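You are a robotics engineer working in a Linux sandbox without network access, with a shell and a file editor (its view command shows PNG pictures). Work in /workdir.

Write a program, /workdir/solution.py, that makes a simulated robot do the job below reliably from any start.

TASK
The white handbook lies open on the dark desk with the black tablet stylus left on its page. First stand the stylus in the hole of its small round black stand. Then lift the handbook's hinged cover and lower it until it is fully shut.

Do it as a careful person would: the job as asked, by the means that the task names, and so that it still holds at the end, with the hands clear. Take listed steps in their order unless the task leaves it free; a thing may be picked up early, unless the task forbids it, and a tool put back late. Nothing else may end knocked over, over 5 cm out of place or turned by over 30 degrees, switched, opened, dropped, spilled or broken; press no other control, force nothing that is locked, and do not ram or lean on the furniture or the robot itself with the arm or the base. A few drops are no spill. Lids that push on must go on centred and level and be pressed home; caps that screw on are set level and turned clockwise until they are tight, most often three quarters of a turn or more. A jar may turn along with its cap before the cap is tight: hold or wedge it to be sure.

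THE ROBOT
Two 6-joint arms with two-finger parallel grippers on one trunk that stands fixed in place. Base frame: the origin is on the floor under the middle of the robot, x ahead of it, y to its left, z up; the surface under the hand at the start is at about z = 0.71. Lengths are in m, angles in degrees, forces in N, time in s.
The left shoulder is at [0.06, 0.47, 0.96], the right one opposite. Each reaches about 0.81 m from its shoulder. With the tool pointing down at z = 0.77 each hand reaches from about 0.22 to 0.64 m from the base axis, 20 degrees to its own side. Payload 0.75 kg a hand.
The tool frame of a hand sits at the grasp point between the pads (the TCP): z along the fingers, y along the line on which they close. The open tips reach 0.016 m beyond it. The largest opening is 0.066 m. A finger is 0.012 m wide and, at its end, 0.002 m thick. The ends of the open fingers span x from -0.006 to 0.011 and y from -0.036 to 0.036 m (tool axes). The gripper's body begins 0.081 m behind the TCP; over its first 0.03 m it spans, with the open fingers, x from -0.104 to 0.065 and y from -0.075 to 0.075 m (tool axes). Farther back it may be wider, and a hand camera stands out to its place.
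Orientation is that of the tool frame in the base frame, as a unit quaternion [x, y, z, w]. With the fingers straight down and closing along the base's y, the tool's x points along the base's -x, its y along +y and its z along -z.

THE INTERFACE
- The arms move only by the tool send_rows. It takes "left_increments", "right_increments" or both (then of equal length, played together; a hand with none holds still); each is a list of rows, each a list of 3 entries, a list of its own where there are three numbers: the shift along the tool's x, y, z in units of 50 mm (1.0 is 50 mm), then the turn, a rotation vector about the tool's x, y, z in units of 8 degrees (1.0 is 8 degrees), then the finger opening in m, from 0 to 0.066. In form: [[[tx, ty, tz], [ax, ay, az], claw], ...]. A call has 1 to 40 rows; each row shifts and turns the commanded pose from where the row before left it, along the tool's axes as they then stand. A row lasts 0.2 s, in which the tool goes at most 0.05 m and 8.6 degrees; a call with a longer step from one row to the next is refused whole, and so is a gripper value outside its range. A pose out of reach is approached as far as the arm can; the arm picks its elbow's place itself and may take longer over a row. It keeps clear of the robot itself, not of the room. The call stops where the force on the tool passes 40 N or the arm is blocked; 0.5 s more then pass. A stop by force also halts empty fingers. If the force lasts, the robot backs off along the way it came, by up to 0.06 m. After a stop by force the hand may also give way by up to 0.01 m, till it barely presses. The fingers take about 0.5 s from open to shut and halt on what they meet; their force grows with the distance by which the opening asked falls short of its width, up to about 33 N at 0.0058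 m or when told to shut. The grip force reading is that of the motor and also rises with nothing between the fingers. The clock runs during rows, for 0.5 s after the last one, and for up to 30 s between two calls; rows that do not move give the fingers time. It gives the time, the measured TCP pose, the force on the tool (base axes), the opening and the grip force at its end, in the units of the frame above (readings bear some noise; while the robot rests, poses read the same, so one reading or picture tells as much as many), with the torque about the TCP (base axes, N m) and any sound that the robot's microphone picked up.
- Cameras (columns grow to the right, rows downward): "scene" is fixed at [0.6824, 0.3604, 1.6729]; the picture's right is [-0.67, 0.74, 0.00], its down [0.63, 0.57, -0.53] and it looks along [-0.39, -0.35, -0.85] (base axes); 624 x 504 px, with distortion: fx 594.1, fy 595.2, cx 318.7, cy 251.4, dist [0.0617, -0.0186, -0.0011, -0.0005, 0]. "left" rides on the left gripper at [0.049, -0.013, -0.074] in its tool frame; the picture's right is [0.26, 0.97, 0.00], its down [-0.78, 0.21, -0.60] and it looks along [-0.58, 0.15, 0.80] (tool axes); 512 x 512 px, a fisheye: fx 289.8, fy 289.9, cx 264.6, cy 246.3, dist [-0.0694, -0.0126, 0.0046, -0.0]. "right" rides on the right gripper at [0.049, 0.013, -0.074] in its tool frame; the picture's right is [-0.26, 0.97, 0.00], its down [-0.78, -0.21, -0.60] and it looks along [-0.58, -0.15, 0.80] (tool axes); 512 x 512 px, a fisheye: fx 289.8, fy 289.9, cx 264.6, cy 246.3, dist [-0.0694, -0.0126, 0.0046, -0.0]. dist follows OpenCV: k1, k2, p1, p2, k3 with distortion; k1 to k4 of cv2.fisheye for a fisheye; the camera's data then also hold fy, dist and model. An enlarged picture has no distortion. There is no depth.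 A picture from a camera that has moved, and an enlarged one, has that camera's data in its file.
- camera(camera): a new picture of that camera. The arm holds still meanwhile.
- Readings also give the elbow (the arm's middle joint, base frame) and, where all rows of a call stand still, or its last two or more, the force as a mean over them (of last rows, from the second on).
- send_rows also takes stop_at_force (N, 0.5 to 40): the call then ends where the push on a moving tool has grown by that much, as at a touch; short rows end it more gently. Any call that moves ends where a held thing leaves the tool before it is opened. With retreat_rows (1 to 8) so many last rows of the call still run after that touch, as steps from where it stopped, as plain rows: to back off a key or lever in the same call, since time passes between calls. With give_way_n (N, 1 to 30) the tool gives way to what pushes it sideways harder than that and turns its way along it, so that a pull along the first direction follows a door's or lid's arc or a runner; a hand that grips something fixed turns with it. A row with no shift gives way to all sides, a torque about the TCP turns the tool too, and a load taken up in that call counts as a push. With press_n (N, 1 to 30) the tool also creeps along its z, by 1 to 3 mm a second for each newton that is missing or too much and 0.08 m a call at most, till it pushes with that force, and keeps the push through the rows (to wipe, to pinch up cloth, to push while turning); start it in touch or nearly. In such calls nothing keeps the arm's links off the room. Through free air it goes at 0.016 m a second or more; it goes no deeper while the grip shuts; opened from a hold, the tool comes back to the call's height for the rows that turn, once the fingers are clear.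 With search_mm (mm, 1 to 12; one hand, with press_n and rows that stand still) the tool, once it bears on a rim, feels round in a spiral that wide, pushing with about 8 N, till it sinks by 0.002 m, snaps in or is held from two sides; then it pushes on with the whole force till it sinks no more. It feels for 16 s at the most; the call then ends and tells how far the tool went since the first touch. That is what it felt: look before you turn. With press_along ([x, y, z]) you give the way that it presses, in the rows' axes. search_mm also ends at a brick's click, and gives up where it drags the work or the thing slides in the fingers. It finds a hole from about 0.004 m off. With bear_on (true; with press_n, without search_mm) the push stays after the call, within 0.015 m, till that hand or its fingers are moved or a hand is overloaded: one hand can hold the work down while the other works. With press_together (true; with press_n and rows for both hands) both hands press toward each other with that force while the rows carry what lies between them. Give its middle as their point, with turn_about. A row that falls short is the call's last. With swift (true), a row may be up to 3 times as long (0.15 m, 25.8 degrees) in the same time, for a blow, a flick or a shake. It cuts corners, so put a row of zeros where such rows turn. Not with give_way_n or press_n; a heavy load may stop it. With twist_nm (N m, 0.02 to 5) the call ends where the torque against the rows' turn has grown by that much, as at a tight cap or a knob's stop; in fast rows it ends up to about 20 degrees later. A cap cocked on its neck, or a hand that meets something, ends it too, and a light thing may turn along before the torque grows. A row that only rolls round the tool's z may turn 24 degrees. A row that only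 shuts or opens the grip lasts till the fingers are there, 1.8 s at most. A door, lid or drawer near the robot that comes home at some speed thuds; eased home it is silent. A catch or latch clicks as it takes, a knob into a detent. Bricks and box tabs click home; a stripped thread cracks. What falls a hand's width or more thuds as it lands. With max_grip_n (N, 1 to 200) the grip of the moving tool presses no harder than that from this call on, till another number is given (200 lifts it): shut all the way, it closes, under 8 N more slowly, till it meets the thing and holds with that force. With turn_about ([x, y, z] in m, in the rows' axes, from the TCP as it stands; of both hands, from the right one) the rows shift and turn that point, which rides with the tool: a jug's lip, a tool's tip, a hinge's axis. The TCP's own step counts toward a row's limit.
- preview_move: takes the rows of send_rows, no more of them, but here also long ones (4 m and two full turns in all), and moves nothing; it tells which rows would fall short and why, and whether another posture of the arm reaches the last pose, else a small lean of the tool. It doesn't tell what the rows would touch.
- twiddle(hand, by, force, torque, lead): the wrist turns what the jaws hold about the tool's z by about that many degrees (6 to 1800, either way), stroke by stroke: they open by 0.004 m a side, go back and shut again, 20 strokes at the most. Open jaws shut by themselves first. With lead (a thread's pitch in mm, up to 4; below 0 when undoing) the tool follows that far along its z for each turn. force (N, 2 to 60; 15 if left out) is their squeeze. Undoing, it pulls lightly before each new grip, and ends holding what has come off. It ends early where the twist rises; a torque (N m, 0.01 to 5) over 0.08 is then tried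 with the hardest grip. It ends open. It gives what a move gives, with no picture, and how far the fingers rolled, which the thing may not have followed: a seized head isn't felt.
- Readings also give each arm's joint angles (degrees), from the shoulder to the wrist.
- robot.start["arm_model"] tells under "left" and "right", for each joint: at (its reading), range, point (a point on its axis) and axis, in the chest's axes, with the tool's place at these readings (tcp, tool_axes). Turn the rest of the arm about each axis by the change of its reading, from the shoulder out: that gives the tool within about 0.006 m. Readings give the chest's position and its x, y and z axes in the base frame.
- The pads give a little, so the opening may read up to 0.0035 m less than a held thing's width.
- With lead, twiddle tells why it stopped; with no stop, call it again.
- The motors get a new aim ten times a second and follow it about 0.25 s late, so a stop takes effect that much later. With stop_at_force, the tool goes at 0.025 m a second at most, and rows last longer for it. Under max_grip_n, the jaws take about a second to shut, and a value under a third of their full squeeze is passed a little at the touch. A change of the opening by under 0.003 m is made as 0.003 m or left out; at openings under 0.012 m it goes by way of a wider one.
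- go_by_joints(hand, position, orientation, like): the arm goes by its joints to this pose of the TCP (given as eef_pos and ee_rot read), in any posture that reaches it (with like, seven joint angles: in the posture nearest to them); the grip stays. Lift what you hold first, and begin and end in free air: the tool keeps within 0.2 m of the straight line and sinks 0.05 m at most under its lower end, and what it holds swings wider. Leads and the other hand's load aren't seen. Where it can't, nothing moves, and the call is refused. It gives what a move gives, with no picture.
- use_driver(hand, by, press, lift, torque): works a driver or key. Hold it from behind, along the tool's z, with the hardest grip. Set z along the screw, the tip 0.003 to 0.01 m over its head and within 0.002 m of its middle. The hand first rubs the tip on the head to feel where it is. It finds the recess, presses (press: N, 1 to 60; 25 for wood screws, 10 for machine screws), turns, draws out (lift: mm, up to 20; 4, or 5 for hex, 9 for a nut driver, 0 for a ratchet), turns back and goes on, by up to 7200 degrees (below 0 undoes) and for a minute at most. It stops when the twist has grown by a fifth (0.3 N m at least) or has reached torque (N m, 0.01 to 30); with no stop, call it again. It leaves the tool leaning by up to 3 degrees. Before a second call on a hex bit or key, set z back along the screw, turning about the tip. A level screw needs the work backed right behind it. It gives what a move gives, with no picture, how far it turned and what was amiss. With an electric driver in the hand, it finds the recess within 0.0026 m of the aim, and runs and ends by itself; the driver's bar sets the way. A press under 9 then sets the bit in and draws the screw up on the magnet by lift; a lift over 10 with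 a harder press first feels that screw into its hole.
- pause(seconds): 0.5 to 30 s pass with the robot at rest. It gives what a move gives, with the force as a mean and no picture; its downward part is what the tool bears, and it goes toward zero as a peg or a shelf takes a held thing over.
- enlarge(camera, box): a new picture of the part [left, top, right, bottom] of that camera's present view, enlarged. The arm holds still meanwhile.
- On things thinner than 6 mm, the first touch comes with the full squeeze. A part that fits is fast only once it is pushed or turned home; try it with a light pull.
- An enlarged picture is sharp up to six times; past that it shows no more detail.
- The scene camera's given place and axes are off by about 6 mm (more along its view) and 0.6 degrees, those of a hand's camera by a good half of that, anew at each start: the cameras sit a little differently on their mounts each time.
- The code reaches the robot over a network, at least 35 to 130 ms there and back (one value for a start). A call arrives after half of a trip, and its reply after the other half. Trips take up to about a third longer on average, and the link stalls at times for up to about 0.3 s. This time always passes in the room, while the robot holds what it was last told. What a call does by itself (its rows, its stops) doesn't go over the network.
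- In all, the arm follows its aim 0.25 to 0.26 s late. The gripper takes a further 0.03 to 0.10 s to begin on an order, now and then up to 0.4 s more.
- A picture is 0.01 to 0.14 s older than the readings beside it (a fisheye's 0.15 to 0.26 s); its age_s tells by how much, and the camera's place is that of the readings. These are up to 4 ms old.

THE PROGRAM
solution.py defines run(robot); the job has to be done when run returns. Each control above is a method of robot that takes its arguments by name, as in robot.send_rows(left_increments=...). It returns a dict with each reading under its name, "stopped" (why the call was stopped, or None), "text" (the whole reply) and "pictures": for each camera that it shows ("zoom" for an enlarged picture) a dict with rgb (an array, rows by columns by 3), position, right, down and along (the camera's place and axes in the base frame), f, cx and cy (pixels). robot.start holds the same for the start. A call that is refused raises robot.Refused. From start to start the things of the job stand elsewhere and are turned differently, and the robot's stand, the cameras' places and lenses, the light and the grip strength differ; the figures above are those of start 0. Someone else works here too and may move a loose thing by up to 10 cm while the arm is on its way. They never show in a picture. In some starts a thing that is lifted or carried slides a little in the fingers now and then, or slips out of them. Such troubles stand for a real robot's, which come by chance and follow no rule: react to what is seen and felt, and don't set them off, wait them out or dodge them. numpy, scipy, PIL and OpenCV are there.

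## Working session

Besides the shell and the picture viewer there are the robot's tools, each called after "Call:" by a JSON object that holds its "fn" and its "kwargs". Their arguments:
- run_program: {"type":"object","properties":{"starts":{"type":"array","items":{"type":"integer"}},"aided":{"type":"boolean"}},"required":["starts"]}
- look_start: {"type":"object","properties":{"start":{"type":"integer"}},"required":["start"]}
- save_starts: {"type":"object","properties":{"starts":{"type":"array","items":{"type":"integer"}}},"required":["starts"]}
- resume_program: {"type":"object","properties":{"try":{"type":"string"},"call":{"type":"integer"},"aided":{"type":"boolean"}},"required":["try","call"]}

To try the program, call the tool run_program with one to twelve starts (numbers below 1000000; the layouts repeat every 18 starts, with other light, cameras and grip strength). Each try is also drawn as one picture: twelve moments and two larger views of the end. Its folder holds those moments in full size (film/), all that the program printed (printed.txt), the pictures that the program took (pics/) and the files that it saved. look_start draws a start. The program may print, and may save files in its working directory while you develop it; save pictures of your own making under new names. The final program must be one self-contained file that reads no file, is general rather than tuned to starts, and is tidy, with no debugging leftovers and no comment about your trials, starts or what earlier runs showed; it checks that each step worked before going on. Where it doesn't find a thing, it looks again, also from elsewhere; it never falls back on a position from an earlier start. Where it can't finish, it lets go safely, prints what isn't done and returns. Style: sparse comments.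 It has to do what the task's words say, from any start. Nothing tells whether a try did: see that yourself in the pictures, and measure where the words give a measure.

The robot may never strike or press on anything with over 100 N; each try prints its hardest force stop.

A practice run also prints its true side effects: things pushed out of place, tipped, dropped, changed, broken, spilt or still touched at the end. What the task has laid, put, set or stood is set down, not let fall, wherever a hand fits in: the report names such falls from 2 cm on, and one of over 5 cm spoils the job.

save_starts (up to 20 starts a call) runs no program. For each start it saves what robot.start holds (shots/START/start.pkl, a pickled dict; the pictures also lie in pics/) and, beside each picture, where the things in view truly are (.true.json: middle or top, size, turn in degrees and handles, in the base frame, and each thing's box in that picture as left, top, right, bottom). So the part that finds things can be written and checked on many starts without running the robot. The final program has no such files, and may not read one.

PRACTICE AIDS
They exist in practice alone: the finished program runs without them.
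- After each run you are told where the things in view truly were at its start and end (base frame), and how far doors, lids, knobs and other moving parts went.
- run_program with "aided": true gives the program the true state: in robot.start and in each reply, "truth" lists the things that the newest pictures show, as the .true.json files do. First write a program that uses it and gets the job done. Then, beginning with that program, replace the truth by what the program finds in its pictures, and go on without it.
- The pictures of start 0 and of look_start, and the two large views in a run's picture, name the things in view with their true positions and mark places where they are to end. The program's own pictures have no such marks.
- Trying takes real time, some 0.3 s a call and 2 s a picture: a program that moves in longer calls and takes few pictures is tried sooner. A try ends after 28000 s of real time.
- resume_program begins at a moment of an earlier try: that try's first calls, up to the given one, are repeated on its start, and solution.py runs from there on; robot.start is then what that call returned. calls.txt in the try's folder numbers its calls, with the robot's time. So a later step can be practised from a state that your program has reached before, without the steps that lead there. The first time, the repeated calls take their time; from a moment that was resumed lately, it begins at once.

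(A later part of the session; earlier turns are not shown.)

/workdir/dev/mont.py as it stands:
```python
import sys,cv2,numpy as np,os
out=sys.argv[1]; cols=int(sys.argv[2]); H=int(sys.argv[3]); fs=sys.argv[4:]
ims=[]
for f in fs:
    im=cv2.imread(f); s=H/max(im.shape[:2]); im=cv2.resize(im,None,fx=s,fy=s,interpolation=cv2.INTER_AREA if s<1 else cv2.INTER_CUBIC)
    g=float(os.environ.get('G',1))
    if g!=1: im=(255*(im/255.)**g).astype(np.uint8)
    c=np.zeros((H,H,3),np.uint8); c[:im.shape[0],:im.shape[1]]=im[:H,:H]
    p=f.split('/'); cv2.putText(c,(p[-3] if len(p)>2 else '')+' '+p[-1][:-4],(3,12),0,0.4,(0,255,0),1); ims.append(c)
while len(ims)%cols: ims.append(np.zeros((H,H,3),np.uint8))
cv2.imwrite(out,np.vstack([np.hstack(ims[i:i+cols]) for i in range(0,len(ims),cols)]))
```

Call:
{"fn": "run_program", "kwargs": {"starts": [8,15,7,16], "aided": true}}

```text
start 8: the program ran to its end; ended at 258 s after 201 calls; force stops 0; side effects: none; picture: runs/015_start8/film.png
truly, at the start (base frame, m): stylus middle [0.344, -0.037, 0.73], turned -90.0 degrees; pen stand middle [0.428, -0.183, 0.723], turned 30.0 degrees; handbook cover middle [0.39, 0.219, 0.744], turned to 170.0 degrees (shut 0.0, open 170.0); handbook middle [0.39, 0.0, 0.717], turned -90.0 degrees; felt cleaning block middle [0.56, 0.2, 0.726], turned -78.0 degrees; low c piano key middle [0.576, -0.122, 0.734], turned to -0.0 degrees (shut 0.0, open 4.0); low d piano key middle [0.575, -0.145, 0.734], turned to -0.0 degrees (shut 0.0, open 4.0); low e piano key middle [0.583, -0.167, 0.734], turned to -0.0 degrees (shut 0.0, open 4.0); low c sharp piano key middle [0.598, -0.131, 0.739], turned to -0.0 degrees (shut 0.0, open 4.0); low f piano key middle [0.585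, -0.185, 0.734], turned to -0.0 degrees (shut 0.0, open 4.0); low d sharp piano key middle [0.601, -0.152, 0.739], turned to -0.0 degrees (shut 0.0, open 4.0); low g piano key middle [0.584, -0.208, 0.734], turned to -0.0 degrees (shut 0.0, open 4.0); low a piano key middle [0.587, -0.23, 0.734], turned to -0.0 degrees (shut 0.0, open 4.0); low f sharp piano key middle [0.607, -0.194, 0.739], turned to -0.0 degrees (shut 0.0, open 4.0); low g sharp piano key middle [0.61, -0.215, 0.739], turned to -0.0 degrees (shut 0.0, open 4.0); low b piano key middle [0.595, -0.251, 0.734], turned to -0.0 degrees (shut 0.0, open 4.0)
truly, at the end (base frame, m): stylus middle [0.429, -0.188, 0.79], turned -172.0 degrees; pen stand middle [0.428, -0.183, 0.723], turned 31.0 degrees; handbook cover middle [0.39, -0.001, 0.725], turned to -0.0 degrees (shut 0.0, open 170.0); handbook middle [0.39, 0.0, 0.717], turned -90.0 degrees; felt cleaning block middle [0.56, 0.2, 0.726], turned -78.0 degrees; low d piano key middle [0.575, -0.145, 0.734], turned to -0.0 degrees (shut 0.0, open 4.0); test button middle [0.582, 0.335, 0.746], slid to -0.0 (shut 0.0, open 0.002); low e piano key middle [0.583, -0.167, 0.734], turned to -0.0 degrees (shut 0.0, open 4.0); low c piano key middle [0.576, -0.122, 0.734], turned to -0.0 degrees (shut 0.0, open 4.0); low g piano key middle [0.584, -0.208, 0.734], turned to -0.0 degrees (shut 0.0, open 4.0); low f piano key middle [0.585, -0.185, 0.734], turned to -0.0 degrees (shut 0.0, open 4.0); low a piano key middle [0.587, -0.23, 0.734], turned to -0.0 degrees (shut 0.0, open 4.0); low d sharp piano key middle [0.601, -0.152, 0.739], turned to -0.0 degrees (shut 0.0, open 4.0); low c sharp piano key middle [0.598, -0.131, 0.739], turned to -0.0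 degrees (shut 0.0, open 4.0); low f sharp piano key middle [0.607, -0.194, 0.739], turned to -0.0 degrees (shut 0.0, open 4.0); low b piano key middle [0.595, -0.251, 0.734], turned to -0.0 degrees (shut 0.0, open 4.0)
truly, parts that move: handbook cover turns from 0 (shut) to 170 (open) degrees: 170 at the start, -0 to 170 on the way, -0 at the end; low c piano key turns from 0 (shut) to 4 (open) degrees: -0 at the start, -0 to -0 on the way, -0 at the end; low d piano key turns from 0 (shut) to 4 (open) degrees: -0 at the start, -0 to -0 on the way, -0 at the end; low e piano key turns from 0 (shut) to 4 (open) degrees: -0 at the start, -0 to -0 on the way, -0 at the end; low c sharp piano key turns from 0 (shut) to 4 (open) degrees: -0 at the start, -0 to -0 on the way, -0 at the end; low f piano key turns from 0 (shut) to 4 (open) degrees: -0 at the start, -0 to -0 on the way, -0 at the end; low d sharp piano key turns from 0 (shut) to 4 (open) degrees: -0 at the start, -0 to -0 on the way, -0 at the end; low g piano key turns from 0 (shut) to 4 (open) degrees: -0 at the start, -0 to -0 on the way, -0 at the end
3.3 handbook cover [[0.39, 0.157, 0.826], 115.0]
lift 108 [ 0.4 -0.6  1.1] t=184.7 handbook cover [[0.39, 0.145, 0.831], 108.1]
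lift 101 [-0.6 -0.4 -4.2] t=186.0 handbook cover [[0.39, 0.13, 0.834], 100.4]
lift 94 [-1.4  0.8 -0. ] t=188.6 handbook cover [[0.39, 0.116, 0.836], 93.0]
lift 87 [ 1.5 -1.  -0.3] t=189.9 handbook cover [[0.39, 0.104, 0.836], 86.9]
cover 0.16 0.47 [10. 10. 10.] t=189.9 handbook cover [[0.39, 0.104, 0.836], 86.9]
over left 83 t=191.3 handbook cover [[0.39, 0.08, 0.832], 74.2]
over left 78 t=192.9 handbook cover [[0.39, 0.08, 0.832], 74.2]
over right 67 t=196.2 handbook cover [[0.39, 0.066, 0.827], 66.8]
over left 73 t=197.7 handbook cover [[0.39, 0.067, 0.827], 66.9]
lower 66 [-0.6 -0.8 -1.4] t=200.6 handbook cover [[0.39, 0.067, 0.827], 66.9]
lower 59 [ 0.8 -0.7 -1.1] t=202.0 handbook cover [[0.39, 0.055, 0.821], 60.0]
lower 52 [-0.8  0.5 -1.1] t=203.4 handbook cover [[0.39, 0.042, 0.813], 52.3]
lower 45 [-0.3 -0.8 -1.8] t=204.8 handbook cover [[0.39, 0.032, 0.804], 45.4]
lower 38 [-1.1  1.  -2.9] t=206.2 handbook cover [[0.39, 0.023, 0.794], 38.3]
lower 31 [ 0.1 -0.3 -2.5] t=208.7 handbook cover [[0.39, 0.016, 0.784], 32.3]
lower 24 [ 0.5 -0.5 -0.2] t=210.0 handbook cover [[0.39, 0.01, 0.774], 26.0]
lower 17 [-0.8  0.   0.3] t=211.4 handbook cover [[0.39, 0.006, 0.763], 19.9]
lower 10 [ 0.1 -0.7  0.4] t=212.7 handbook cover [[0.39, 0.003, 0.752], 14.1]
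lower 6 [-0.3 -0.2 -0.3] t=214.5 handbook cover [[0.39, 0.001, 0.745], 10.5]
lower 3.5 [-0.7 -0.1  0.3] t=216.0 handbook cover [[0.39, 0.0, 0.74], 7.6]
lower 2 [0.4 0.  0.6] t=217.4 handbook cover [[0.39, 0.0, 0.735], 5.2]
lower 1 [-0.5 -0.6 -0.4] t=218.7 handbook cover [[0.39, -0.001, 0.732], 3.4]
lower 0.4 [ 0.1 -0.4  0.1] t=220.1 handbook cover [[0.39, -0.001, 0.729], 1.9]
lower 0.2 [ 0.4 -1.5 -0.4] t=222.3 handbook cover [[0.39, -0.001, 0.727], 0.8]
lower 0.2 [-0.5 -0.1  0.7] t=227.8 handbook cover [[0.39, -0.001, 0.725], -0.0]
lower 0.4 [-0.9 -0.4 -1. ] t=230.4 handbook cover [[0.39, -0.001, 0.725], -0.0]
cover 0.02 1.0 [-0.8 10.  10. ] t=240.9 handbook cover [[0.39, -0.001, 0.725], -0.0]
[57]   localise left [3.4 1.2 1.4] [-1.6 -3.8  2. ] [10 22 24  0  0  0] err [ 3.  -5.5 -6.8] [ 2.3 -3.9 -0.4] 
cover 0.01 0.92 [ 7.7 10.  10. ] t=247.8 handbook cover [[0.39, -0.001, 0.725], -0.0]
[58]   upright [  2.1   0.8 -18.1] 0.67 8 2
[59]   localise left [ 1.7  1.  -0.3] [0.2 0.3 0. ] [10 22 19  0  0  0] err [ 4.4 -4.2 -7.4] [ 2.5 -3.6 -0.4] 
[60]   upright [  1.9  -1.2 -10.3] 0.7 9 1

start 15: the program ran to its end; ended at 513 s after 395 calls; force stops 2, the hardest at 40 N; side effects: none; picture: runs/015_start15/film.png
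truly, at the start (base frame, m): stylus middle [0.294, -0.087, 0.73], turned -90.0 degrees; pen stand middle [0.389, -0.239, 0.723], turned -158.0 degrees; handbook cover middle [0.34, 0.169, 0.744], turned to 170.0 degrees (shut 0.0, open 170.0); handbook middle [0.34, -0.05, 0.717], turned -90.0 degrees; felt cleaning block middle [0.51, 0.15, 0.726], turned -78.0 degrees
truly, at the end (base frame, m): stylus middle [0.388, -0.243, 0.79], turned -171.0 degrees; pen stand middle [0.389, -0.239, 0.723], turned -158.0 degrees; handbook cover middle [0.34, 0.169, 0.744], turned to 170.0 degrees (shut 0.0, open 170.0); test button middle [0.532, 0.285, 0.746], slid to -0.0 (shut 0.0, open 0.002); handbook middle [0.34, -0.05, 0.717], turned -90.0 degrees; low d piano key middle [0.525, -0.195, 0.734], turned to -0.0 degrees (shut 0.0, open 4.0); low c piano key middle [0.526, -0.172, 0.734], turned to -0.0 degrees (shut 0.0, open 4.0); low e piano key middle [0.533, -0.217, 0.734], turned to -0.0 degrees (shut 0.0, open 4.0); low f piano key middle [0.535, -0.235, 0.734], turned to -0.0 degrees (shut 0.0, open 4.0); low g piano key middle [0.534, -0.258, 0.734], turned to -0.0 degrees (shut 0.0, open 4.0); low c sharp piano key middle [0.548, -0.181, 0.739], turned to -0.0 degrees (shut 0.0, open 4.0); low d sharp piano key middle [0.551, -0.202, 0.739], turned to -0.0 degrees (shut 0.0, open 4.0); low a piano key middle [0.537, -0.28, 0.734], turned to -0.0 degrees (shut 0.0, open 4.0); low f sharp piano key middle [0.557, -0.244, 0.739], turned to -0.0 degrees (shut 0.0, open 4.0); low g sharp piano key middle [0.56, -0.265, 0.739], turned to -0.0 degrees (shut 0.0, open 4.0); felt cleaning block middle [0.51, 0.15, 0.726], turned -78.0 degrees
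truly, parts that move: handbook cover turns from 0 (shut) to 170 (open) degrees: 170 at the start, 170 to 170 on the way, 170 at the end; test button slides from 0 (shut) to 2 (open) mm: -0 at the start, -0 to -0 on the way, -0 at the end; ctrl key slides from 0 (shut) to 2 (open) mm: -0 at the start, -0 to -0 on the way, -0 at the end; low c piano key turns from 0 (shut) to 4 (open) degrees: -0 at the start, -0 to -0 on the way, -0 at the end; fn key slides from 0 (shut) to 2 (open) mm: -0 at the start, -0 to -0 on the way, -0 at the end; shift key slides from 0 (shut) to 2 (open) mm: -0 at the start, -0 to -0 on the way, -0 at the end; caps key slides from 0 (shut) to 2 (open) mm: -0 at the start, -0 to -0 on the way, -0 at the end; low d piano key turns from 0 (shut) to 4 (open) degrees: -0 at the start, -0 to -0 on the way, -0 at the end
[ 0.   0.1 -0.3] [-0.1 -0.  -0.1] [23 20 21  0 16  0] err [-4.8  3.5 -8.3] [ 2.5 -5.  -2.1] 
[99]   localise left [0.2 0.6 0.6] [ 1.   1.5 -1.1] [18  3 21  0 24 16] err [-6.8  4.1 -9.9] [ 3.5 -3.5 -3.3] 
   reach left 12 [-71.8 -44.2 -33.9]
[100]   localise left [-0.9 -0.4 -0.4] [ 0.1  0.3 -0.4] [22  0 24  0 24 14] err [ -8.3   3.4 -10.6] [ 3.5 -3.2 -3.7] 
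[101]   localise right [-0.  -3.9 -1.9] [-1.8  1.   0.5] [ 8 22 22 23 13 19] err [-4.6  5.3 -2.4] [-1.4 -0.5 -0.9] 
[102]   localise right [-1.8 -0.3 -1.6] [-0.1  0.4  0.4] [14 23 21 22 10 21] err [-7.   5.3 -4.5] [-1.5 -0.2 -0.5] 
[103]   localise right [1.7 3.3 2.4] [ 1.3 -1.2 -1. ] [ 0 16  7 21 24 23] err [-3.4  9.  -0.1] [-0.2 -1.4 -1.6] 
[104]   localise right [0.1 0.5 1.1] [ 0.5 -0.2  0.1] [ 0 13  7 24 24 23] err [-3.2 10.1  1.5] [ 0.4 -1.5 -1.5] 
[105]   localise left [-0.2  0.2 -0.1] [-0.1 -0.  -0. ] [22  0 23  0 24 12] err [ -8.6   3.4 -10.6] [ 3.4 -3.3 -3.8] 
   reach left 12 [-72.9 -43.7 -33.9]
cover 1.0 0.33 [10. 10. 10.] t=440.6 handbook cover [[0.34, 0.169, 0.744], 170.0]
[106]book [339.3 -43.8  -0.3] [22 22 23 20 19 24] t=440.6 handbook [[0.34, -0.05, 0.717], -90.0, 0]
   cover plan 0.015 -0.075 -10.0 room 11 gap 0.014
[107]   localise left [ 1.  -0.1  0.3] [-1.  -1.7  1.6] [23 14 23  0 14  0] err [-4.9  3.9 -7.9] [ 2.5 -4.9 -2.1] 
   reach left 12 [-59.8 -52.7 -42.5]
[108]   localise left [ 0.4  0.1 -0.4] [-0.1 -0.1 -0.1] [23 19 22  0 15  0] err [-4.4  3.9 -8.2] [ 2.4 -5.  -2.1] 
[109]   localise left [-0.1 -0.   0.1] [ 1.2  1.5 -1.1] [23  1 19  0 24 19] err [ -6.8   3.8 -10.4] [ 3.5 -3.5 -3.4] 
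   reach left 12 [-70.5 -43.8 -31.3]
[110]   localise left [-0.8 -0.4 -0.3] [-0.1  0.4 -0.4] [16  0 23  0 24 14] err [ -8.2   3.1 -10.9] [ 3.4 -3.2 -3.8] 
[111]   localise right [-0.1 -3.4 -2.2] [-1.7  0.7  0.6] [ 9 23 22 20 13 21] err [-4.5  5.5 -2.5] [-1.4 -0.8 -0.8] 
[112]   localise right [-1.9 -0.  -1.5] [-0.2  0.5  0.4] [14 24 19 20  9 23] err [-7.2  5.6 -4.6] [-1.6 -0.3 -0.4] 
[113]   localise right [2.2 2.7 2.9] [ 1.9 -1.2 -1. ] [ 0 14  6 24 24 23] err [-3.1  9.4  0.6] [ 0.4 -1.4 -1.5] 
[114]   localise right [0.8 0.1 0.7] [-0.   0.1 -0.1] [ 0 10  6 24 24 23] err [-2.4  9.4  1.3] [ 0.3 -1.4 -1.6] 
[115]   localise left [-0.4 -0.2 -0.3] [ 0.  -0.2 -0.1] [21  0 23  0 24 12] err [ -8.5   2.9 -11.1] [ 3.4 -3.3 -3.8] 
   reach left 12 [-73.  -43.2 -33.8]
cover 1.0 0.33 [10. 10. 10.] t=511.8 handbook cover [[0.34, 0.169, 0.744], 170.0]
Not done: the handbook is not shut (the cover is not shut).

start 7: the program ran to its end; ended at 376 s after 285 calls; force stops 0; side effects: none; picture: runs/015_start7/film.png
truly, at the start (base frame, m): stylus middle [0.294, -0.038, 0.73], turned -90.0 degrees; pen stand middle [0.241, -0.258, 0.723], turned 82.0 degrees; handbook cover middle [0.34, 0.219, 0.744], turned to 170.0 degrees (shut 0.0, open 170.0); handbook middle [0.34, 0.0, 0.717], turned -90.0 degrees; low c piano key middle [0.526, -0.122, 0.734], turned to -0.0 degrees (shut 0.0, open 4.0); low d piano key middle [0.525, -0.145, 0.734], turned to -0.0 degrees (shut 0.0, open 4.0); low e piano key middle [0.533, -0.167, 0.734], turned to -0.0 degrees (shut 0.0, open 4.0); low c sharp piano key middle [0.548, -0.131, 0.739], turned to -0.0 degrees (shut 0.0, open 4.0); low f piano key middle [0.535, -0.185, 0.734], turned to -0.0 degrees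 (shut 0.0, open 4.0); low d sharp piano key middle [0.551, -0.152, 0.739], turned to -0.0 degrees (shut 0.0, open 4.0); low g piano key middle [0.534, -0.208, 0.734], turned to -0.0 degrees (shut 0.0, open 4.0); low f sharp piano key middle [0.557, -0.194, 0.739], turned to -0.0 degrees (shut 0.0, open 4.0); low a piano key middle [0.537, -0.23, 0.734], turned to -0.0 degrees (shut 0.0, open 4.0); low g sharp piano key middle [0.56, -0.215, 0.739], turned to -0.0 degrees (shut 0.0, open 4.0); low b piano key middle [0.545, -0.252, 0.734], turned to -0.0 degrees (shut 0.0, open 4.0); low a sharp piano key middle [0.563, -0.237, 0.739], turned to -0.0 degrees (shut 0.0, open 4.0)
truly, at the end (base frame, m): stylus middle [0.244, -0.263, 0.79], turned -97.0 degrees; pen stand middle [0.24, -0.257, 0.723], turned 83.0 degrees; handbook cover middle [0.366, -0.02, 0.725], turned to -0.0 degrees (shut 0.0, open 170.0); felt cleaning block middle [0.51, 0.2, 0.726], turned -78.0 degrees; low d piano key middle [0.525, -0.145, 0.734], turned to -0.0 degrees (shut 0.0, open 4.0); low g piano key middle [0.534, -0.208, 0.734], turned to -0.0 degrees (shut 0.0, open 4.0); low e piano key middle [0.533, -0.167, 0.734], turned to -0.0 degrees (shut 0.0, open 4.0); low f piano key middle [0.535, -0.185, 0.734], turned to -0.0 degrees (shut 0.0, open 4.0); low a piano key middle [0.537, -0.23, 0.734], turned to -0.0 degrees (shut 0.0, open 4.0); low c piano key middle [0.526, -0.122, 0.734], turned to -0.0 degrees (shut 0.0, open 4.0); handbook middle [0.366, -0.019, 0.717], turned -76.0 degrees; low d sharp piano key middle [0.551, -0.152, 0.739], turned to -0.0 degrees (shut 0.0, open 4.0); low b piano key middle [0.545, -0.252, 0.734], turned to -0.0 degrees (shut 0.0, open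 4.0); low f sharp piano key middle [0.557, -0.194, 0.739], turned to -0.0 degrees (shut 0.0, open 4.0); low c sharp piano key middle [0.548, -0.131, 0.739], turned to -0.0 degrees (shut 0.0, open 4.0); low g sharp piano key middle [0.56, -0.215, 0.739], turned to -0.0 degrees (shut 0.0, open 4.0)
truly, parts that move: handbook cover turns from 0 (shut) to 170 (open) degrees: 170 at the start, -0 to 170 on the way, -0 at the end; low c piano key turns from 0 (shut) to 4 (open) degrees: -0 at the start, -0 to -0 on the way, -0 at the end; low d piano key turns from 0 (shut) to 4 (open) degrees: -0 at the start, -0 to -0 on the way, -0 at the end; low e piano key turns from 0 (shut) to 4 (open) degrees: -0 at the start, -0 to -0 on the way, -0 at the end; low c sharp piano key turns from 0 (shut) to 4 (open) degrees: -0 at the start, -0 to -0 on the way, -0 at the end; low f piano key turns from 0 (shut) to 4 (open) degrees: -0 at the start, -0 to -0 on the way, -0 at the end; low d sharp piano key turns from 0 (shut) to 4 (open) degrees: -0 at the start, -0 to -0 on the way, -0 at the end; low g piano key turns from 0 (shut) to 4 (open) degrees: -0 at the start, -0 to -0 on the way, -0 at the end
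ook cover [[0.332, 0.119, 0.831], 106.8]
lift 101 [ 1.2 -1.1 -0. ] t=297.9 handbook cover [[0.335, 0.108, 0.834], 101.0]
lift 94 [-0.9  0.3  0.2] t=299.3 handbook cover [[0.338, 0.094, 0.836], 93.6]
lift 87 [-0.2 -0.1 -0.4] t=300.8 handbook cover [[0.342, 0.081, 0.836], 86.7]
cover 0.01 0.39 [7.9 9.9 8.3] t=300.8 handbook cover [[0.342, 0.081, 0.836], 86.7]
over left 83 t=302.3 handbook cover [[0.348, 0.054, 0.831], 72.1]
over left 78 t=303.9 handbook cover [[0.348, 0.054, 0.831], 72.1]
over right 67 t=308.0 handbook cover [[0.351, 0.044, 0.827], 66.4]
over left 73 t=309.4 handbook cover [[0.351, 0.044, 0.827], 66.4]
lower 66 [-0.3 -1.1 -0.9] t=312.5 handbook cover [[0.351, 0.044, 0.827], 66.2]
lower 59 [-0.7 -0.3 -0.9] t=313.9 handbook cover [[0.353, 0.032, 0.82], 59.1]
lower 52 [ 1.8 -0.7 -0.9] t=315.3 handbook cover [[0.356, 0.022, 0.813], 52.4]
lower 45 [-2.1 -0.7 -5. ] t=316.9 handbook cover [[0.358, 0.013, 0.805], 46.1]
lower 38 [-0.3  0.4 -2.8] t=319.8 handbook cover [[0.361, 0.003, 0.795], 38.8]
lower 31 [ 1.5 -0.8 -1.3] t=321.4 handbook cover [[0.362, -0.004, 0.784], 32.2]
lower 24 [0.7 0.5 1.5] t=323.0 handbook cover [[0.364, -0.01, 0.773], 25.3]
lower 17 [-1.4 -0.3 -1.4] t=324.4 handbook cover [[0.365, -0.014, 0.763], 19.8]
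lower 10 [-0.4 -0.7  0.1] t=326.0 handbook cover [[0.366, -0.018, 0.751], 13.3]
lower 6 [-0.4 -0.6 -0.6] t=327.8 handbook cover [[0.366, -0.019, 0.744], 9.6]
lower 3.5 [-0.3 -0.4  1.1] t=329.5 handbook cover [[0.366, -0.02, 0.738], 6.8]
lower 2 [-1.1  0.5  1.3] t=330.9 handbook cover [[0.366, -0.02, 0.733], 4.2]
lower 1 [ 0.   0.9 -0.1] t=332.1 handbook cover [[0.366, -0.02, 0.731], 2.8]
lower 0.4 [ 0.5  0.4 -0.6] t=333.4 handbook cover [[0.366, -0.02, 0.728], 1.4]
NOTE 334.6 heard thud
lower 0.2 [ 0.5 -0.1  0.9] t=335.6 handbook cover [[0.366, -0.02, 0.725], -0.0]
   reach right 7 [0.5 0.9 1.1]
lower 0.2 [0.5 0.9 1.1] t=343.8 handbook cover [[0.366, -0.02, 0.725], -0.0]
lower 0.4 [-1.3 -0.8 -1. ] t=346.6 handbook cover [[0.366, -0.02, 0.725], -0.0]
cover -0.06 1.0 [ 1.4 10.   8.3] t=357.5 handbook cover [[0.366, -0.02, 0.725], -0.0]
[58]   localise left [-3.1 -6.2 -3.8] [-1.9  4.1 -3.5] [14 18 18  0  0  0] err [-1.6 -5.1  5.4] [-4.5  4.4  1.4] 
cover -0.0 0.96 [ 7.4 10.  10. ] t=365.1 handbook cover [[0.366, -0.02, 0.725], -0.0]
[59]   upright [  0.5   4.1 -13. ] 0.7 9 2
[60]   localise left [-2.1 -3.7 -2.7] [ 0.5 -0.4 -0.2] [13 22 23  0  0  0] err [-3.5 -8.3  2.2] [-3.9  4.   1.2] 
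[61]   upright [-1.4 -1.1 -4.7] 0.76 10 1

start 16: the program ran to its end; ended at 957 s after 843 calls; force stops 0; side effects: none; picture: runs/015_start16/film.png
truly, at the start (base frame, m): stylus middle [0.344, -0.038, 0.73], turned -90.0 degrees; pen stand middle [0.431, -0.332, 0.723], turned -155.0 degrees; handbook cover middle [0.39, 0.219, 0.744], turned to 170.0 degrees (shut 0.0, open 170.0); handbook middle [0.39, 0.0, 0.717], turned -90.0 degrees; low d piano key middle [0.575, -0.145, 0.734], turned to -0.0 degrees (shut 0.0, open 4.0); low g piano key middle [0.584, -0.208, 0.734], turned to -0.0 degrees (shut 0.0, open 4.0); low e piano key middle [0.583, -0.167, 0.734], turned to -0.0 degrees (shut 0.0, open 4.0); low f piano key middle [0.585, -0.185, 0.734], turned to -0.0 degrees (shut 0.0, open 4.0); low a piano key middle [0.587, -0.23, 0.734], turned to -0.0 degrees (shut 0.0, open 4.0); low c piano key middle [0.576, -0.122, 0.734], turned to -0.0 degrees (shut 0.0, open 4.0); low d sharp piano key middle [0.601, -0.152, 0.739], turned to -0.0 degrees (shut 0.0, open 4.0); low b piano key middle [0.595, -0.252, 0.734], turned to -0.0 degrees (shut 0.0, open 4.0); low f sharp piano key middle [0.607, -0.194, 0.739], turned to -0.0 degrees (shut 0.0, open 4.0); low c sharp piano key middle [0.598, -0.131, 0.739], turned to -0.0 degrees (shut 0.0, open 4.0); low g sharp piano key middle [0.61, -0.215, 0.739], turned to -0.0 degrees (shut 0.0, open 4.0); high c piano key middle [0.598, -0.27, 0.734], turned to -0.0 degrees (shut 0.0, open 4.0)
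truly, at the end (base frame, m): stylus middle [0.383, -0.032, 0.73], turned 90.0 degrees; pen stand middle [0.431, -0.332, 0.723], turned -155.0 degrees; handbook cover middle [0.39, 0.218, 0.744], turned to 170.0 degrees (shut 0.0, open 170.0); handbook middle [0.39, -0.001, 0.717], turned -90.0 degrees; felt cleaning block middle [0.56, 0.2, 0.726], turned -78.0 degrees; low d piano key middle [0.575, -0.145, 0.734], turned to -0.0 degrees (shut 0.0, open 4.0); low g piano key middle [0.584, -0.208, 0.734], turned to -0.0 degrees (shut 0.0, open 4.0); low e piano key middle [0.583, -0.167, 0.734], turned to -0.0 degrees (shut 0.0, open 4.0); low f piano key middle [0.585, -0.185, 0.734], turned to -0.0 degrees (shut 0.0, open 4.0); low a piano key middle [0.587, -0.23, 0.734], turned to -0.0 degrees (shut 0.0, open 4.0); low c piano key middle [0.576, -0.122, 0.734], turned to -0.0 degrees (shut 0.0, open 4.0); test button middle [0.582, 0.335, 0.746], slid to -0.0 (shut 0.0, open 0.002); low b piano key middle [0.595, -0.252, 0.734], turned to -0.0 degrees (shut 0.0, open 4.0); low d sharp piano key middle [0.601, -0.152, 0.739], turned to -0.0 degrees (shut 0.0, open 4.0); low f sharp piano key middle [0.607, -0.194, 0.739], turned to -0.0 degrees (shut 0.0, open 4.0); low c sharp piano key middle [0.598, -0.131, 0.739], turned to -0.0 degrees (shut 0.0, open 4.0)
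truly, parts that move: handbook cover turns from 0 (shut) to 170 (open) degrees: 170 at the start, 170 to 170 on the way, 170 at the end; low d piano key turns from 0 (shut) to 4 (open) degrees: -0 at the start, -0 to -0 on the way, -0 at the end; low g piano key turns from 0 (shut) to 4 (open) degrees: -0 at the start, -0 to -0 on the way, -0 at the end; low e piano key turns from 0 (shut) to 4 (open) degrees: -0 at the start, -0 to -0 on the way, -0 at the end; low f piano key turns from 0 (shut) to 4 (open) degrees: -0 at the start, -0 to -0 on the way, -0 at the end; low a piano key turns from 0 (shut) to 4 (open) degrees: -0 at the start, -0 to -0 on the way, -0 at the end; low c piano key turns from 0 (shut) to 4 (open) degrees: -0 at the start, -0 to -0 on the way, -0 at the end; low d sharp piano key turns from 0 (shut) to 4 (open) degrees: -0 at the start, -0 to -0 on the way, -0 at the end
1.0 22 29 1
stand [ 432.7 -335.4  710. ] t=883.3 pen stand [[0.431, -0.332, 0.723], -155.0, 0]
[330]   localise left [0.1 0.4 0.3] [-0.1  0.1  0. ] [24 22 23  0  5  0] err [ 7.2 -3.9 -2.5] [ 1.9 -2.3 -1.3] 
[331]   stand [ 432.9 -335.2  709.9] hole 1.0 21 37 2
[332]   upright [-27.2 -16.8   1.7] 0.22 3 0
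[333]   localise left [-1.3 -0.3 -1.2] [1.  1.2 0.7] [23 18 24  3  6  0] err [ 5.5 -3.2 -5.1] [ 2.9 -1.  -0.7] 
[334]   stand [ 434.1 -336.1  710.2] hole 1.0 20 14 1
[335]   upright [-5.7  0.  -1.6] 0.7 10 2
[336]   stand [ 432.9 -335.4  710.3] hole 1.0 22 29 1
stand [ 432.9 -335.4  710. ] t=892.9 pen stand [[0.431, -0.332, 0.723], -155.0, 0]
[337]   localise left [-0.2 -1.  -0.2] [ 0.1 -0.  -0.1] [22 21 21  3  7  0] err [ 5.2 -4.1 -5.4] [ 3.  -1.1 -0.8] 
[338]   stand [ 432.1 -337.6  710.1] hole 1.0 7 10 3
[339]   localise left [ 0.9  0.5 -0.1] [-0.9 -1.3 -0.6] [24 22 21  0  6  0] err [ 6.8 -4.9 -3.6] [ 2.1 -2.4 -1.3] 
[340]   stand [ 433.4 -335.6  709.9] hole 1.0 23 33 2
[341]   upright [-24.1 -16.2   1.4] 0.18 3 0
[342]   stand [ 432.7 -335.4  710.1] hole 1.0 22 29 2
stand [ 432.7 -335.4  710. ] t=901.8 pen stand [[0.431, -0.332, 0.723], -155.0, 0]
[343]   localise left [0.2 0.2 0.3] [-0.  0.  0.] [24 21 20  0  5  0] err [ 7.  -4.7 -3.3] [ 2.  -2.4 -1.3] 
[344]   stand [ 433.3 -336.7  710.1] hole 1.0 23 37 2
[345]   upright [-25.8 -16.7   0.6] 0.28 5 1
[346]   localise left [-0.9  0.  -0.5] [0.9 1.4 0.8] [21 20 23  2  6  0] err [ 5.7 -3.7 -5.1] [ 3.  -0.9 -0.6] 
[347]   stand [ 430.9 -337.3  710.2] hole 1.0 24 15 2
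[348]   upright [-5.7  0.8 -1.5] 0.7 10 3
[349]   stand [ 432.8 -335.4  710.3] hole 1.0 23 30 2
stand [ 432.8 -335.4  710. ] t=911.4 pen stand [[0.431, -0.332, 0.723], -155.0, 0]
[350]   localise right [ 0.9 -1.3  1. ] [-0.2 -0.3  0.3] [20  0 20  0 10  0] err [1.9 8.1 4.7] [ 0.5 -0.8  1.6] 
[351]   upright [  0.9  -3.3 -15.9] 0.04 2 0
[352]   localise left [ 2.1  0.1 -0.6] [-0.4 -0.8 -1. ] [21 23 21  1  8  0] err [ 7.6 -4.4 -5. ] [ 2.5 -1.8 -1.6] 
[353]   upright [-14.8  -4.6   8.5] 0.26 0 3
[354]   localise left [-1.5  0.1  0.6] [0.4 0.7 0.3] [20 14 21  8  8  0] err [ 5.6 -4.  -4.9] [ 2.9 -1.  -1.3] 
[355]   upright [  6.5  -0.2 -11.3] 0.02 1 0
[356]   localise left [3.5 3.5 2.5] [-0.3 -0.5 -0.1] [22 22  9 23 14 19] err [ 9.8 -0.9 -2.1] [ 2.6 -1.5 -1.4] 
[357]   upright [ 1.7  0.1 -9.6] 0.06 2 0
[358]   upright [ -0.    1.1 -16.1] 0.09 2 1
Not done: the stylus is not in its stand and the handbook is not shut (the stylus could not be stood).
```

```bash
cd /workdir; cut -c1-200 runs/015_start15/printed.txt | grep -v "   stand \[" | sed -n 1,85p
```

```text
[1]book [339.5 -43.9  -0.2] [22 21 23 19 19 24] t=None handbook [[0.34, -0.05, 0.717], -90.0, 0]
[2]   mount left [0.2 1.1 4.9] 58
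[3]   localise left [-3.9  4.  -2.7] [-0.4 -2.5 -6. ] [ 7 10  0 22 19 12] err [-0.2 -1.9 -0.5] [-0.4 -2.5 -6. ] 
[4]   mount right [-2.9  1.4  0.8] 58
[5]   localise right [-5.2 10.5 -0.9] [ 1.8 -1.1 -0.1] [14 20 19  8  0  0] err [-3.8 12.6 -0.4] [ 1.8 -1.1 -0.1] 
[6]book [339.5 -43.9  -0.2] [23 22 19 21 20 24] t=20.1 handbook [[0.34, -0.05, 0.717], -90.0, 0]
stand [ 386.8 -232.7  710. ] t=20.1 pen stand [[0.389, -0.239, 0.723], -158.0, 0]
[8][9]   lying [(array([291.8, -82.3, 729.5]), 180, 0.34), (array([296.6, -81.7, 729.5]), 0, 0.77)]
stylus [296.6 -81.7 729.5] 0 t=20.1 stylus [[0.294, -0.087, 0.73], -90.0, 91]
grasp (0.055, 35.0)
[10]   localise right [-2.4  0.1  0.2] [-0.2  1.2  1. ] [19  0 14  0 11  0] err [-6.7 13.9 -1.9] [1.6 0.2 0.8] 
[11]   sight [-0.7  0.6  0. ] [-0.2  0.4 -0.2] [ 0.8  0.1 -0. ] [-0.  -0.  -0.4] 32 0.65 p [316.6 -78.5 779.5] t=28.2 stylus [[0.294, -0.087, 0.73], -90.0, 91]
[12]   sight [ 0.2 -0.   0.7] [ 0.3  0.2 -0.3] [ 1.5  0.  -0. ] [-0.  -0.1 -0.2] 23 0.7 p [316.3 -80.5 760.3] t=35.9 stylus [[0.294, -0.087, 0.73], -90.0, 91]
[13]   sight [ 0.2 -0.4 -0.6] [-0.8  0.2 -0.3] [1.3 0.5 0. ] [-0.  -0.1 -0.1] 15 0.62 p [318.9 -81.5 743.3] t=44.4 stylus [[0.294, -0.087, 0.73], -90.0, 91]
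   miss [1.  1.4 1.4]
   gripped 0.0101 t=48.4 stylus [[0.292, -0.09, 0.767], -89.0, 90]
[14]   localise left [-3.5 -0.5 -1.7] [ 0.2 -1.   2.1] [13 22 22  1  3  0] err [-0.4 -1.8 -2.3] [-0.1 -3.4 -3.8] 
[16]   upright [ 5.1 -1.6  1.4] 0.78 11 4
[17]   localise left [-3.5  1.3  3.3] [-1.   0.5 -0.8] [24 21 17  8 13  0] err [-4.8 -2.3  0.9] [-1.1 -3.  -4.6] 
[19]   upright [-1.3 -3.7  1.4] 0.32 10 1
stand [ 386.8 -232.7  710. ] t=74.5 pen stand [[0.389, -0.239, 0.723], -158.0, 0]
[21]   localise left [-0.1  0.8  0.4] [-0.2  0.  -0.1] [24 21 17  8 14  0] err [-5.  -1.8  1.5] [-1.3 -3.  -4.7] 
[23]   upright [-1.3 -3.4  1.5] 0.35 10 1
[24]   localise left [-0.2 -1.1 -1.8] [ 1.1 -1.1  0.9] [13 21 23  1  1  0] err [-3.  -1.6 -1.4] [-0.1 -4.1 -3.8] 
[26]   upright [ 5.  -2.1  1.5] 0.9 11 5
stand [ 386.8 -232.7  710. ] t=88.0 pen stand [[0.389, -0.239, 0.723], -158.0, 0]
[28]   localise left [-0.4  0.8  0.1] [-0.2 -0.1  0.1] [14 21 22  1  4  0] err [-3.2 -0.9 -1.1] [-0.2 -4.1 -3.8] 
[30]   upright [ 5.1 -1.4  1.9] 0.68 10 3
[31]   localise left [-0.9 -0.2  1.9] [-0.8  1.  -0.8] [22 23 16  6 15  0] err [-5.6 -2.7  0.2] [-1.1 -3.1 -4.5] 
[33]   upright [-1.9 -3.   2.5] 0.42 10 1
   triangulate [-8.8  1.6 -6. ] [-1.8  2.5 -2.5] [-0.2 -0.   0.3 -0.   0.1 -0.4]
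aim [ 3.9 -8.  60.5] [-2.8 -2.9] middle [  0.1 -11.9 136.8] t=99.2 stylus [[0.39, -0.246, 0.852], -171.0, 3] pen stand [[0.389, -0.239, 0.723], -158.0, 0]
[34]   localise left [0.9 0.5 1. ] [-0.1  0.2 -0. ] [23 18 15  6 15  0] err [-4.9 -2.3  1.1] [-1.2 -2.9 -4.6] 
[36]   upright [ 0.6 -0.1 -1.3] 0.32 10 1
[37]   localise left [-0.5  0.5 -1.7] [ 1.  -1.2  0.9] [14 20 22  2  2  0] err [-3.2 -0.7 -1.5] [-0.1 -4.1 -3.8] 
[39]   upright [ 0.4  0.4 -0.7] 0.7 10 4
stand [ 386.8 -232.7  710. ] t=111.0 pen stand [[0.389, -0.239, 0.723], -158.0, 0]
[41]   localise left [ 0.  -0.   0.1] [-0.1 -0.  -0. ] [14 21 21  2  1  0] err [-3.2 -0.8 -1.3] [-0.2 -4.1 -3.8] 
[43]   upright [ 5.1 -2.   1.3] 0.82 9 5
[44]   localise left [-0.5 -0.1  1.9] [-0.9  1.1 -0.9] [22 21 14  8 14  0] err [-5.3 -2.6  0. ] [-1.1 -3.1 -4.7] 
[46]   upright [-1.5 -3.4  1.6] 0.45 10 1
   triangulate [-8.8  2.  -5.6] [-1.4  1.5 -2.1] [-0.2 -0.   0.4 -0.   0.1 -0.5]
aim [ 3.2 -7.  59.5] [-2.  -2.2] middle [  0.6 -10.  135.9] t=122.2 stylus [[0.39, -0.245, 0.852], -172.0, 2] pen stand [[0.389, -0.239, 0.723], -158.0, 0]
[47]   localise left [0.8 0.6 2. ] [-0.1  0.2 -0. ] [22 21 15  9 14  0] err [-4.7 -2.1  1.8] [-1.2 -2.9 -4.7] 
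[49]   upright [ 0.5 -0.4 -1.3] 0.4 8 1
[50]   localise left [-0.9 -0.4 -2. ] [ 1.  -1.2  0.9] [14 23 21  1  4  0] err [-3.3 -1.4 -1.2] [-0.1 -4.1 -3.8] 
[52]   upright [-0.   0.4 -0.2] 0.9 11 6
stand [ 386.8 -232.7  710. ] t=133.9 pen stand [[0.389, -0.239, 0.723], -158.0, 0]
[54]   localise right [-0.9  0.2  0.6] [ 0.6 -0.8  0.7] [16  0 20  0  9  0] err [-7.9 14.2 -1.1] [1.5 0.1 0.8] 
   drift left [ 8.2  2.9 38.5] 162.8
STOPPED 162.8 stopped in row 12 (right hand): the force on the tool passed its limit at 40 N (the readings are from after the stop) (hand on the other arm); the commanded pose is now the measured one
   drift left [ 2.8  1.4 22.6] 164.7
   drift left [ 0.  -0.9 -7.9] 165.8
STOPPED 165.8 stopped in row 3 (right hand): the force on the tool passed its limit at 40 N (the readings are from after the stop) (hand on the other arm); the commanded pose is now the measured one
[55]   upright [  1.    5.5 -14.8] 0.09 3 0
   drift right [-12.3   8.5  -3. ] 167.8
[56]   localise left [0.5 0.  1.1] [ 0.  -0.2 -0.1] [20 20 23  0  6  0] err [-2.7 -1.4 -0.1] [-0.  -4.3 -3.9] 
[57]   upright [  5.2   0.4 -15.6] 0.09 2 1
   drift right [ 9.5 -5.5  1.3] 171.4
[58]   localise left [-0.5 -5.3 -3.1] [0.7 0.1 0.4] [14 22 17  3  4  0] err [-2.9 -6.1 -4. ] [ 0.7 -4.2 -3.6] 
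[59]   upright [  3.2  -0.8 -14. ] 0.11 5 0
[60]   localise left [2.5 7.6 3.5] [-0.8  0.7 -0.5] [20  0 18 21 22 23] err [-1.2  0.  -1.2] [-0.2 -3.5 -4.1] 
[61]   upright [  4.3   0.2 -13.7] 0.13 5 0
[62]   upright [  1.2   2.  -15.8] 0.07 2 0
[63]book [339.2 -44.1  -0.3] [24 22 24 22 20 24] t=188.4 handbook [[0.34, -0.05, 0.717], -90.0, 0]
stand [ 386.8 -232.7  710. ] t=188.4 pen stand [[0.389, -0.239, 0.723], -158.0, 0]
[65][66]   lying [(array([333.6, -72.4, 729.5]), -179, 0.36), (array([339.4, -72.3, 729.5]), 0, 0.81)]
stylus [339.4 -72.3 729.5] 0 t=188.4 stylus [[0.337, -0.078, 0.73], -90.0, 91]
grasp (0.07500000000000001, 35.0)
[67]   localise right [-0.2 -0.1 -0.3] [-0.   0.2 -0. ] [19  0 17  0 10  0] err [-8.2 14.  -1.6] [1.4 0.3 0.7] 
[68]   sight [-0.9  1.3  0.9] [ 0.1  0.2 -0.2] [ 0.2  0.7 -0.1] [-0.  -0.  -0.4] 34 0.81 p [338.9 -72.3 778.4] t=197.3 stylus [[0.337, -0.078, 0.73], -90.0, 91]
[69]   sight [ 0.2  0.5 -0.2] [-0.   0.2 -0.3] [ 0.8  0.4 -0. ] [-0.  -0.1 -0.1] 22 0.81 p [339.8 -70.1 760.4] t=198.8 stylus [[0.337, -0.078, 0.73], -90.0, 91]
[70]   sight [0.9 1.1 0.3] [ 0.1  0.4 -0.2] [1.2 0.8 0. ] [-0.  -0.3 -0. ] 13 0.66 p [342.3 -70.3 743.4] t=213.6 stylus [[0.337, -0.078, 0.73], -90.0, 91]
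   miss [-1.7 -0.9  0.9]
   gripped 0.0101 t=217.5 stylus [[0.333, -0.084, 0.764], -90.0, 90]
[71]   localise left [ 1.6 -3.4  3.4] [-0.6 -0.7  0.8] [ 6 24 21  2  5  0] err [ 2.  -3.8  3. ] [-0.8 -4.3 -3.2] 
[73]   upright [ 8.8 -3.3  4.1] 0.68 9 3
[74]   localise left [-2.5  3.5  0.1] [ 0.1  1.3 -1.4] [24 23 21  8 20  0] err [-2.6 -1.6  1.7] [-0.7 -3.  -4.7] 
[76]   upright [-3.4 -2.3  8.4] 0.6 11 1
   triangulate [-12.7   3.4  -8.1] [-0.6 -3.6 -0.8] [-0.3  0.1  0.2  0.2 -0.  -0.3]
aim [  9.1 -15.5  56.6] [-1.8  3.2] middle [  6.8 -11.1 132.9] t=240.9 stylus [[0.395, -0.252, 0.849], -172.0, 3] pen stand [[0.389, -0.239, 0.723], -158.0, 0]
[77]   localise left [-0.   0.4  0.3] [-0.  -0.  -0.2] [24 23 22  7 16  0] err [-2.7 -1.4  2.1] [-0.8 -3.1 -4.8] 
[79]   upright [-0.3 -0.5  0.1] 0.88 12 3
[80]   localise left [ 0.5 -3.4  2.1] [-0.  -1.7  1.5] [ 8 23 18  3  7  0] err [ 1.1 -4.6  4.5] [-0.7 -4.7 -3.3] 
[82]   upright [-0.5 -0.9  0.4] 0.88 11 3
```

View /workdir/runs/015_start15/film.png

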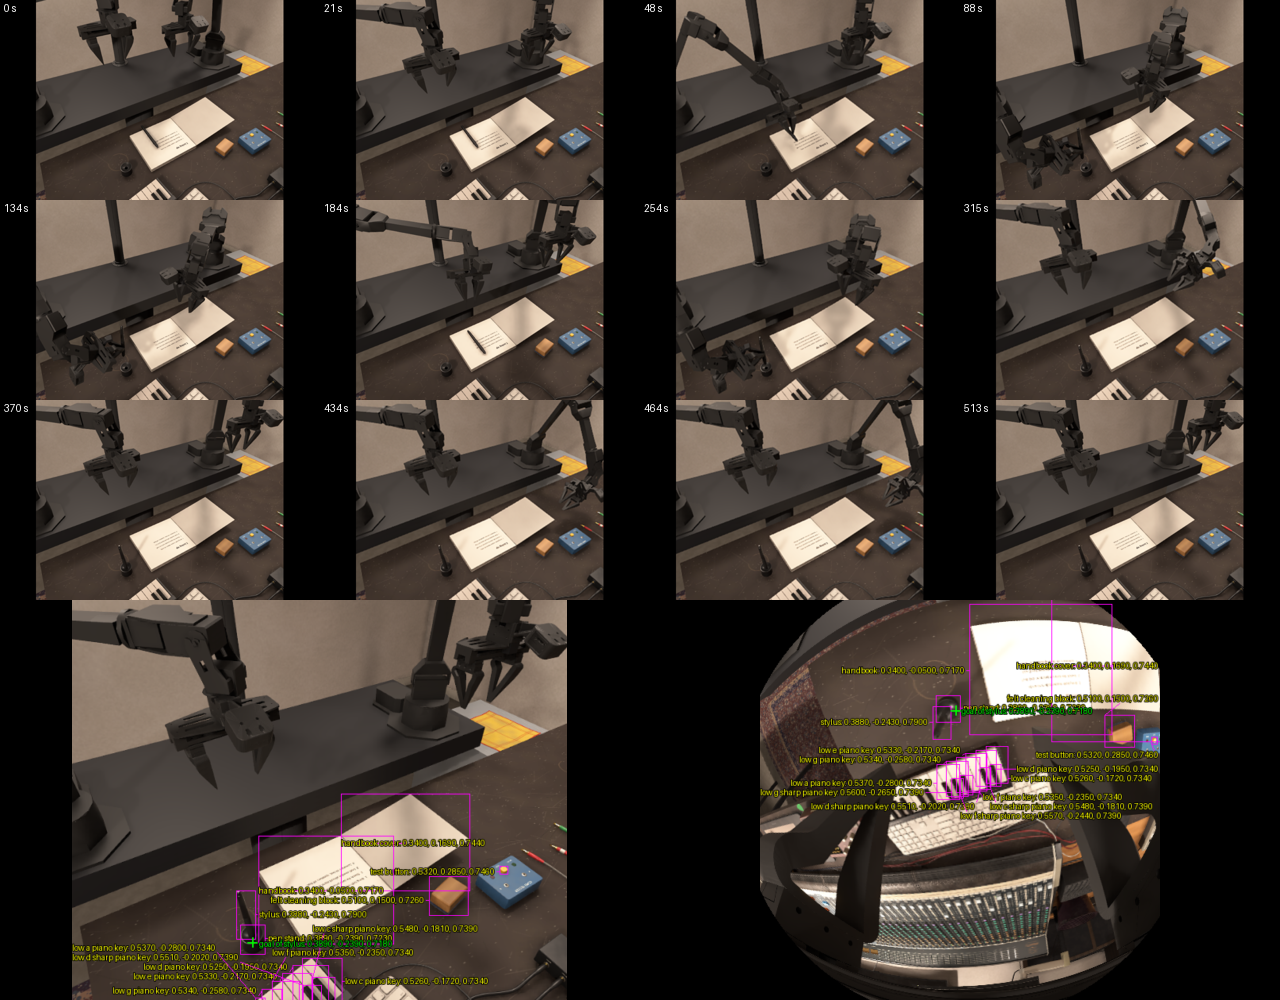

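```bash
cd /workdir; cut -c1-200 runs/015_start16/printed.txt | grep -v "   stand \[" | grep -v localise | sed -n 1,40p; python3 dev/mont.py /tmp/m.png 4 450 runs/015_start15/fit0{16,19,36,49}.jpg runs/015_start16/fit{332,335,338,345}.jpg
```

```text
[1]book [395.4  -3.8  -0.4] [21 24 19 22 22 24] t=None handbook [[0.39, 0.0, 0.717], -90.0, 0]
[2]   mount left [-0.9 -0.2  1.3] 57
[4]   mount right [ 8.9  5.3 -6.6] 55
[6]book [395.3  -3.8  -0.4] [19 23 23 20 21 24] t=18.6 handbook [[0.39, 0.0, 0.717], -90.0, 0]
stand [ 432.8 -335.4  710. ] t=18.6 pen stand [[0.431, -0.332, 0.723], -155.0, 0]
[8][9]   lying [(array([347.7, -40.9, 729.5]), 180, 0.27), (array([352.2, -40.5, 729.5]), 0, 0.77)]
stylus [352.2 -40.5 729.5] 0 t=18.6 stylus [[0.344, -0.038, 0.73], -90.0, 91]
grasp (0.07500000000000001, 35.0)
[11]   sight [-0.   1.7  0.4] [-0.3  0.4  0. ] [-0.1 -1.1 -0.1] [ 0.   0.  -0.2] 55 0.74 p [349.4 -41.5 777.6] t=26.0 stylus [[0.344, -0.038, 0.73], -90.0, 91]
[12]   sight [-0.2  0.4  0.8] [0.  0.2 0. ] [ 1.9  0.2 -0.1] [-0.  -0.  -0.1] 49 0.8 p [352.  -41.4 759.2] t=27.4 stylus [[0.344, -0.038, 0.73], -90.0, 91]
[13]   sight [-0.2  0.7  1. ] [ 0.2 -0.1  0. ] [ 1.3  0.  -0.1] [-0.  -0.1  0.1] 42 0.73 p [354.5 -39.7 744.3] t=36.2 stylus [[0.344, -0.038, 0.73], -90.0, 91]
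   miss [ 0.8 -2.6 -1.6]
   gripped 0.0099 t=39.9 stylus [[0.342, -0.041, 0.761], -90.0, 90]
[18]   upright [-2.7 -2.8  8.9] 0.22 4 3
stand [ 432.8 -335.4  710. ] t=60.3 pen stand [[0.431, -0.332, 0.723], -155.0, 0]
[22]   upright [-10.8  -7.   -3.9] 0.32 8 1
[25]   upright [-3.3 -0.5  0. ] 0.62 10 0
stand [ 432.9 -335.4  710. ] t=70.1 pen stand [[0.431, -0.332, 0.723], -155.0, 0]
[29]   upright [-3.2  0.5  0.9] 0.62 9 1
[32]   upright [-27.1 -17.9   0.7] 0.22 4 1
stand [ 432.7 -335.4  710. ] t=79.5 pen stand [[0.431, -0.332, 0.723], -155.0, 0]
[36]   upright [-3.7 -2.3  8. ] 0.22 3 1
[39]   upright [-2.9  0.4  0.5] 0.57 10 1
stand [ 432.8 -335.4  710. ] t=89.0 pen stand [[0.431, -0.332, 0.723], -155.0, 0]
[42]   upright [ -1.2   3.2 -15.3] 0.13 3 0
[44]   upright [-14.5  -4.5   8.3] 0.22 0 3
[46]   upright [  7.7  -0.2 -17.4] 0.04 2 0
[48]   upright [  7.5   1.6 -10.6] 0.07 4 0
[49]   upright [ -0.6   3.5 -16. ] 0.07 2 1
[50]book [395.1  -3.8  -0.4] [21 22 23 20 20 24] t=134.7 handbook [[0.39, 0.0, 0.717], -90.0, 0]
stand [ 432.7 -335.4  710. ] t=134.7 pen stand [[0.431, -0.332, 0.723], -155.0, 0]
[52][53]   lying [(array([386.8, -33.4, 729.5]), 179, 0.31), (array([392.8, -33.1, 729.5]), -1, 0.85)]
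stylus [392.8 -33.1 729.5] -1 t=134.7 stylus [[0.385, -0.03, 0.73], -90.0, 91]
grasp (0.07500000000000001, 35.0)
[55]   sight [-0.1  0.7 -0.3] [-0.   0.3 -0. ] [ 2.4 -0.6 -0. ] [-0.  -0.1 -0.6] 39 0.76 p [392.4 -32.9 777.3] t=142.7 stylus [[0.385, -0.03, 0.73], -90.0, 91]
[56]   sight [ 0.1  0.9 -0.1] [-0.   0.2 -0.2] [ 0.5  0.3 -0. ] [-0.  -0.1 -0.2] 30 0.7 p [395.2 -33.3 758.8] t=148.9 stylus [[0.385, -0.03, 0.73], -90.0, 91]
[57]   sight [-0.1  1.5  1.1] [-0.1  0.5 -0.3] [ 1.1  1.1 -0.1] [-0.  -0.3 -0.1] 23 0.72 p [393.9 -34.4 743.3] t=153.8 stylus [[0.385, -0.03, 0.73], -90.0, 91]
   miss [3.  1.  0.3]
   gripped 0.0099 t=157.5 stylus [[0.384, -0.036, 0.762], -91.0, 90]
[60]   upright [-6.9 -1.4 -3.4] 0.85 12 5
```

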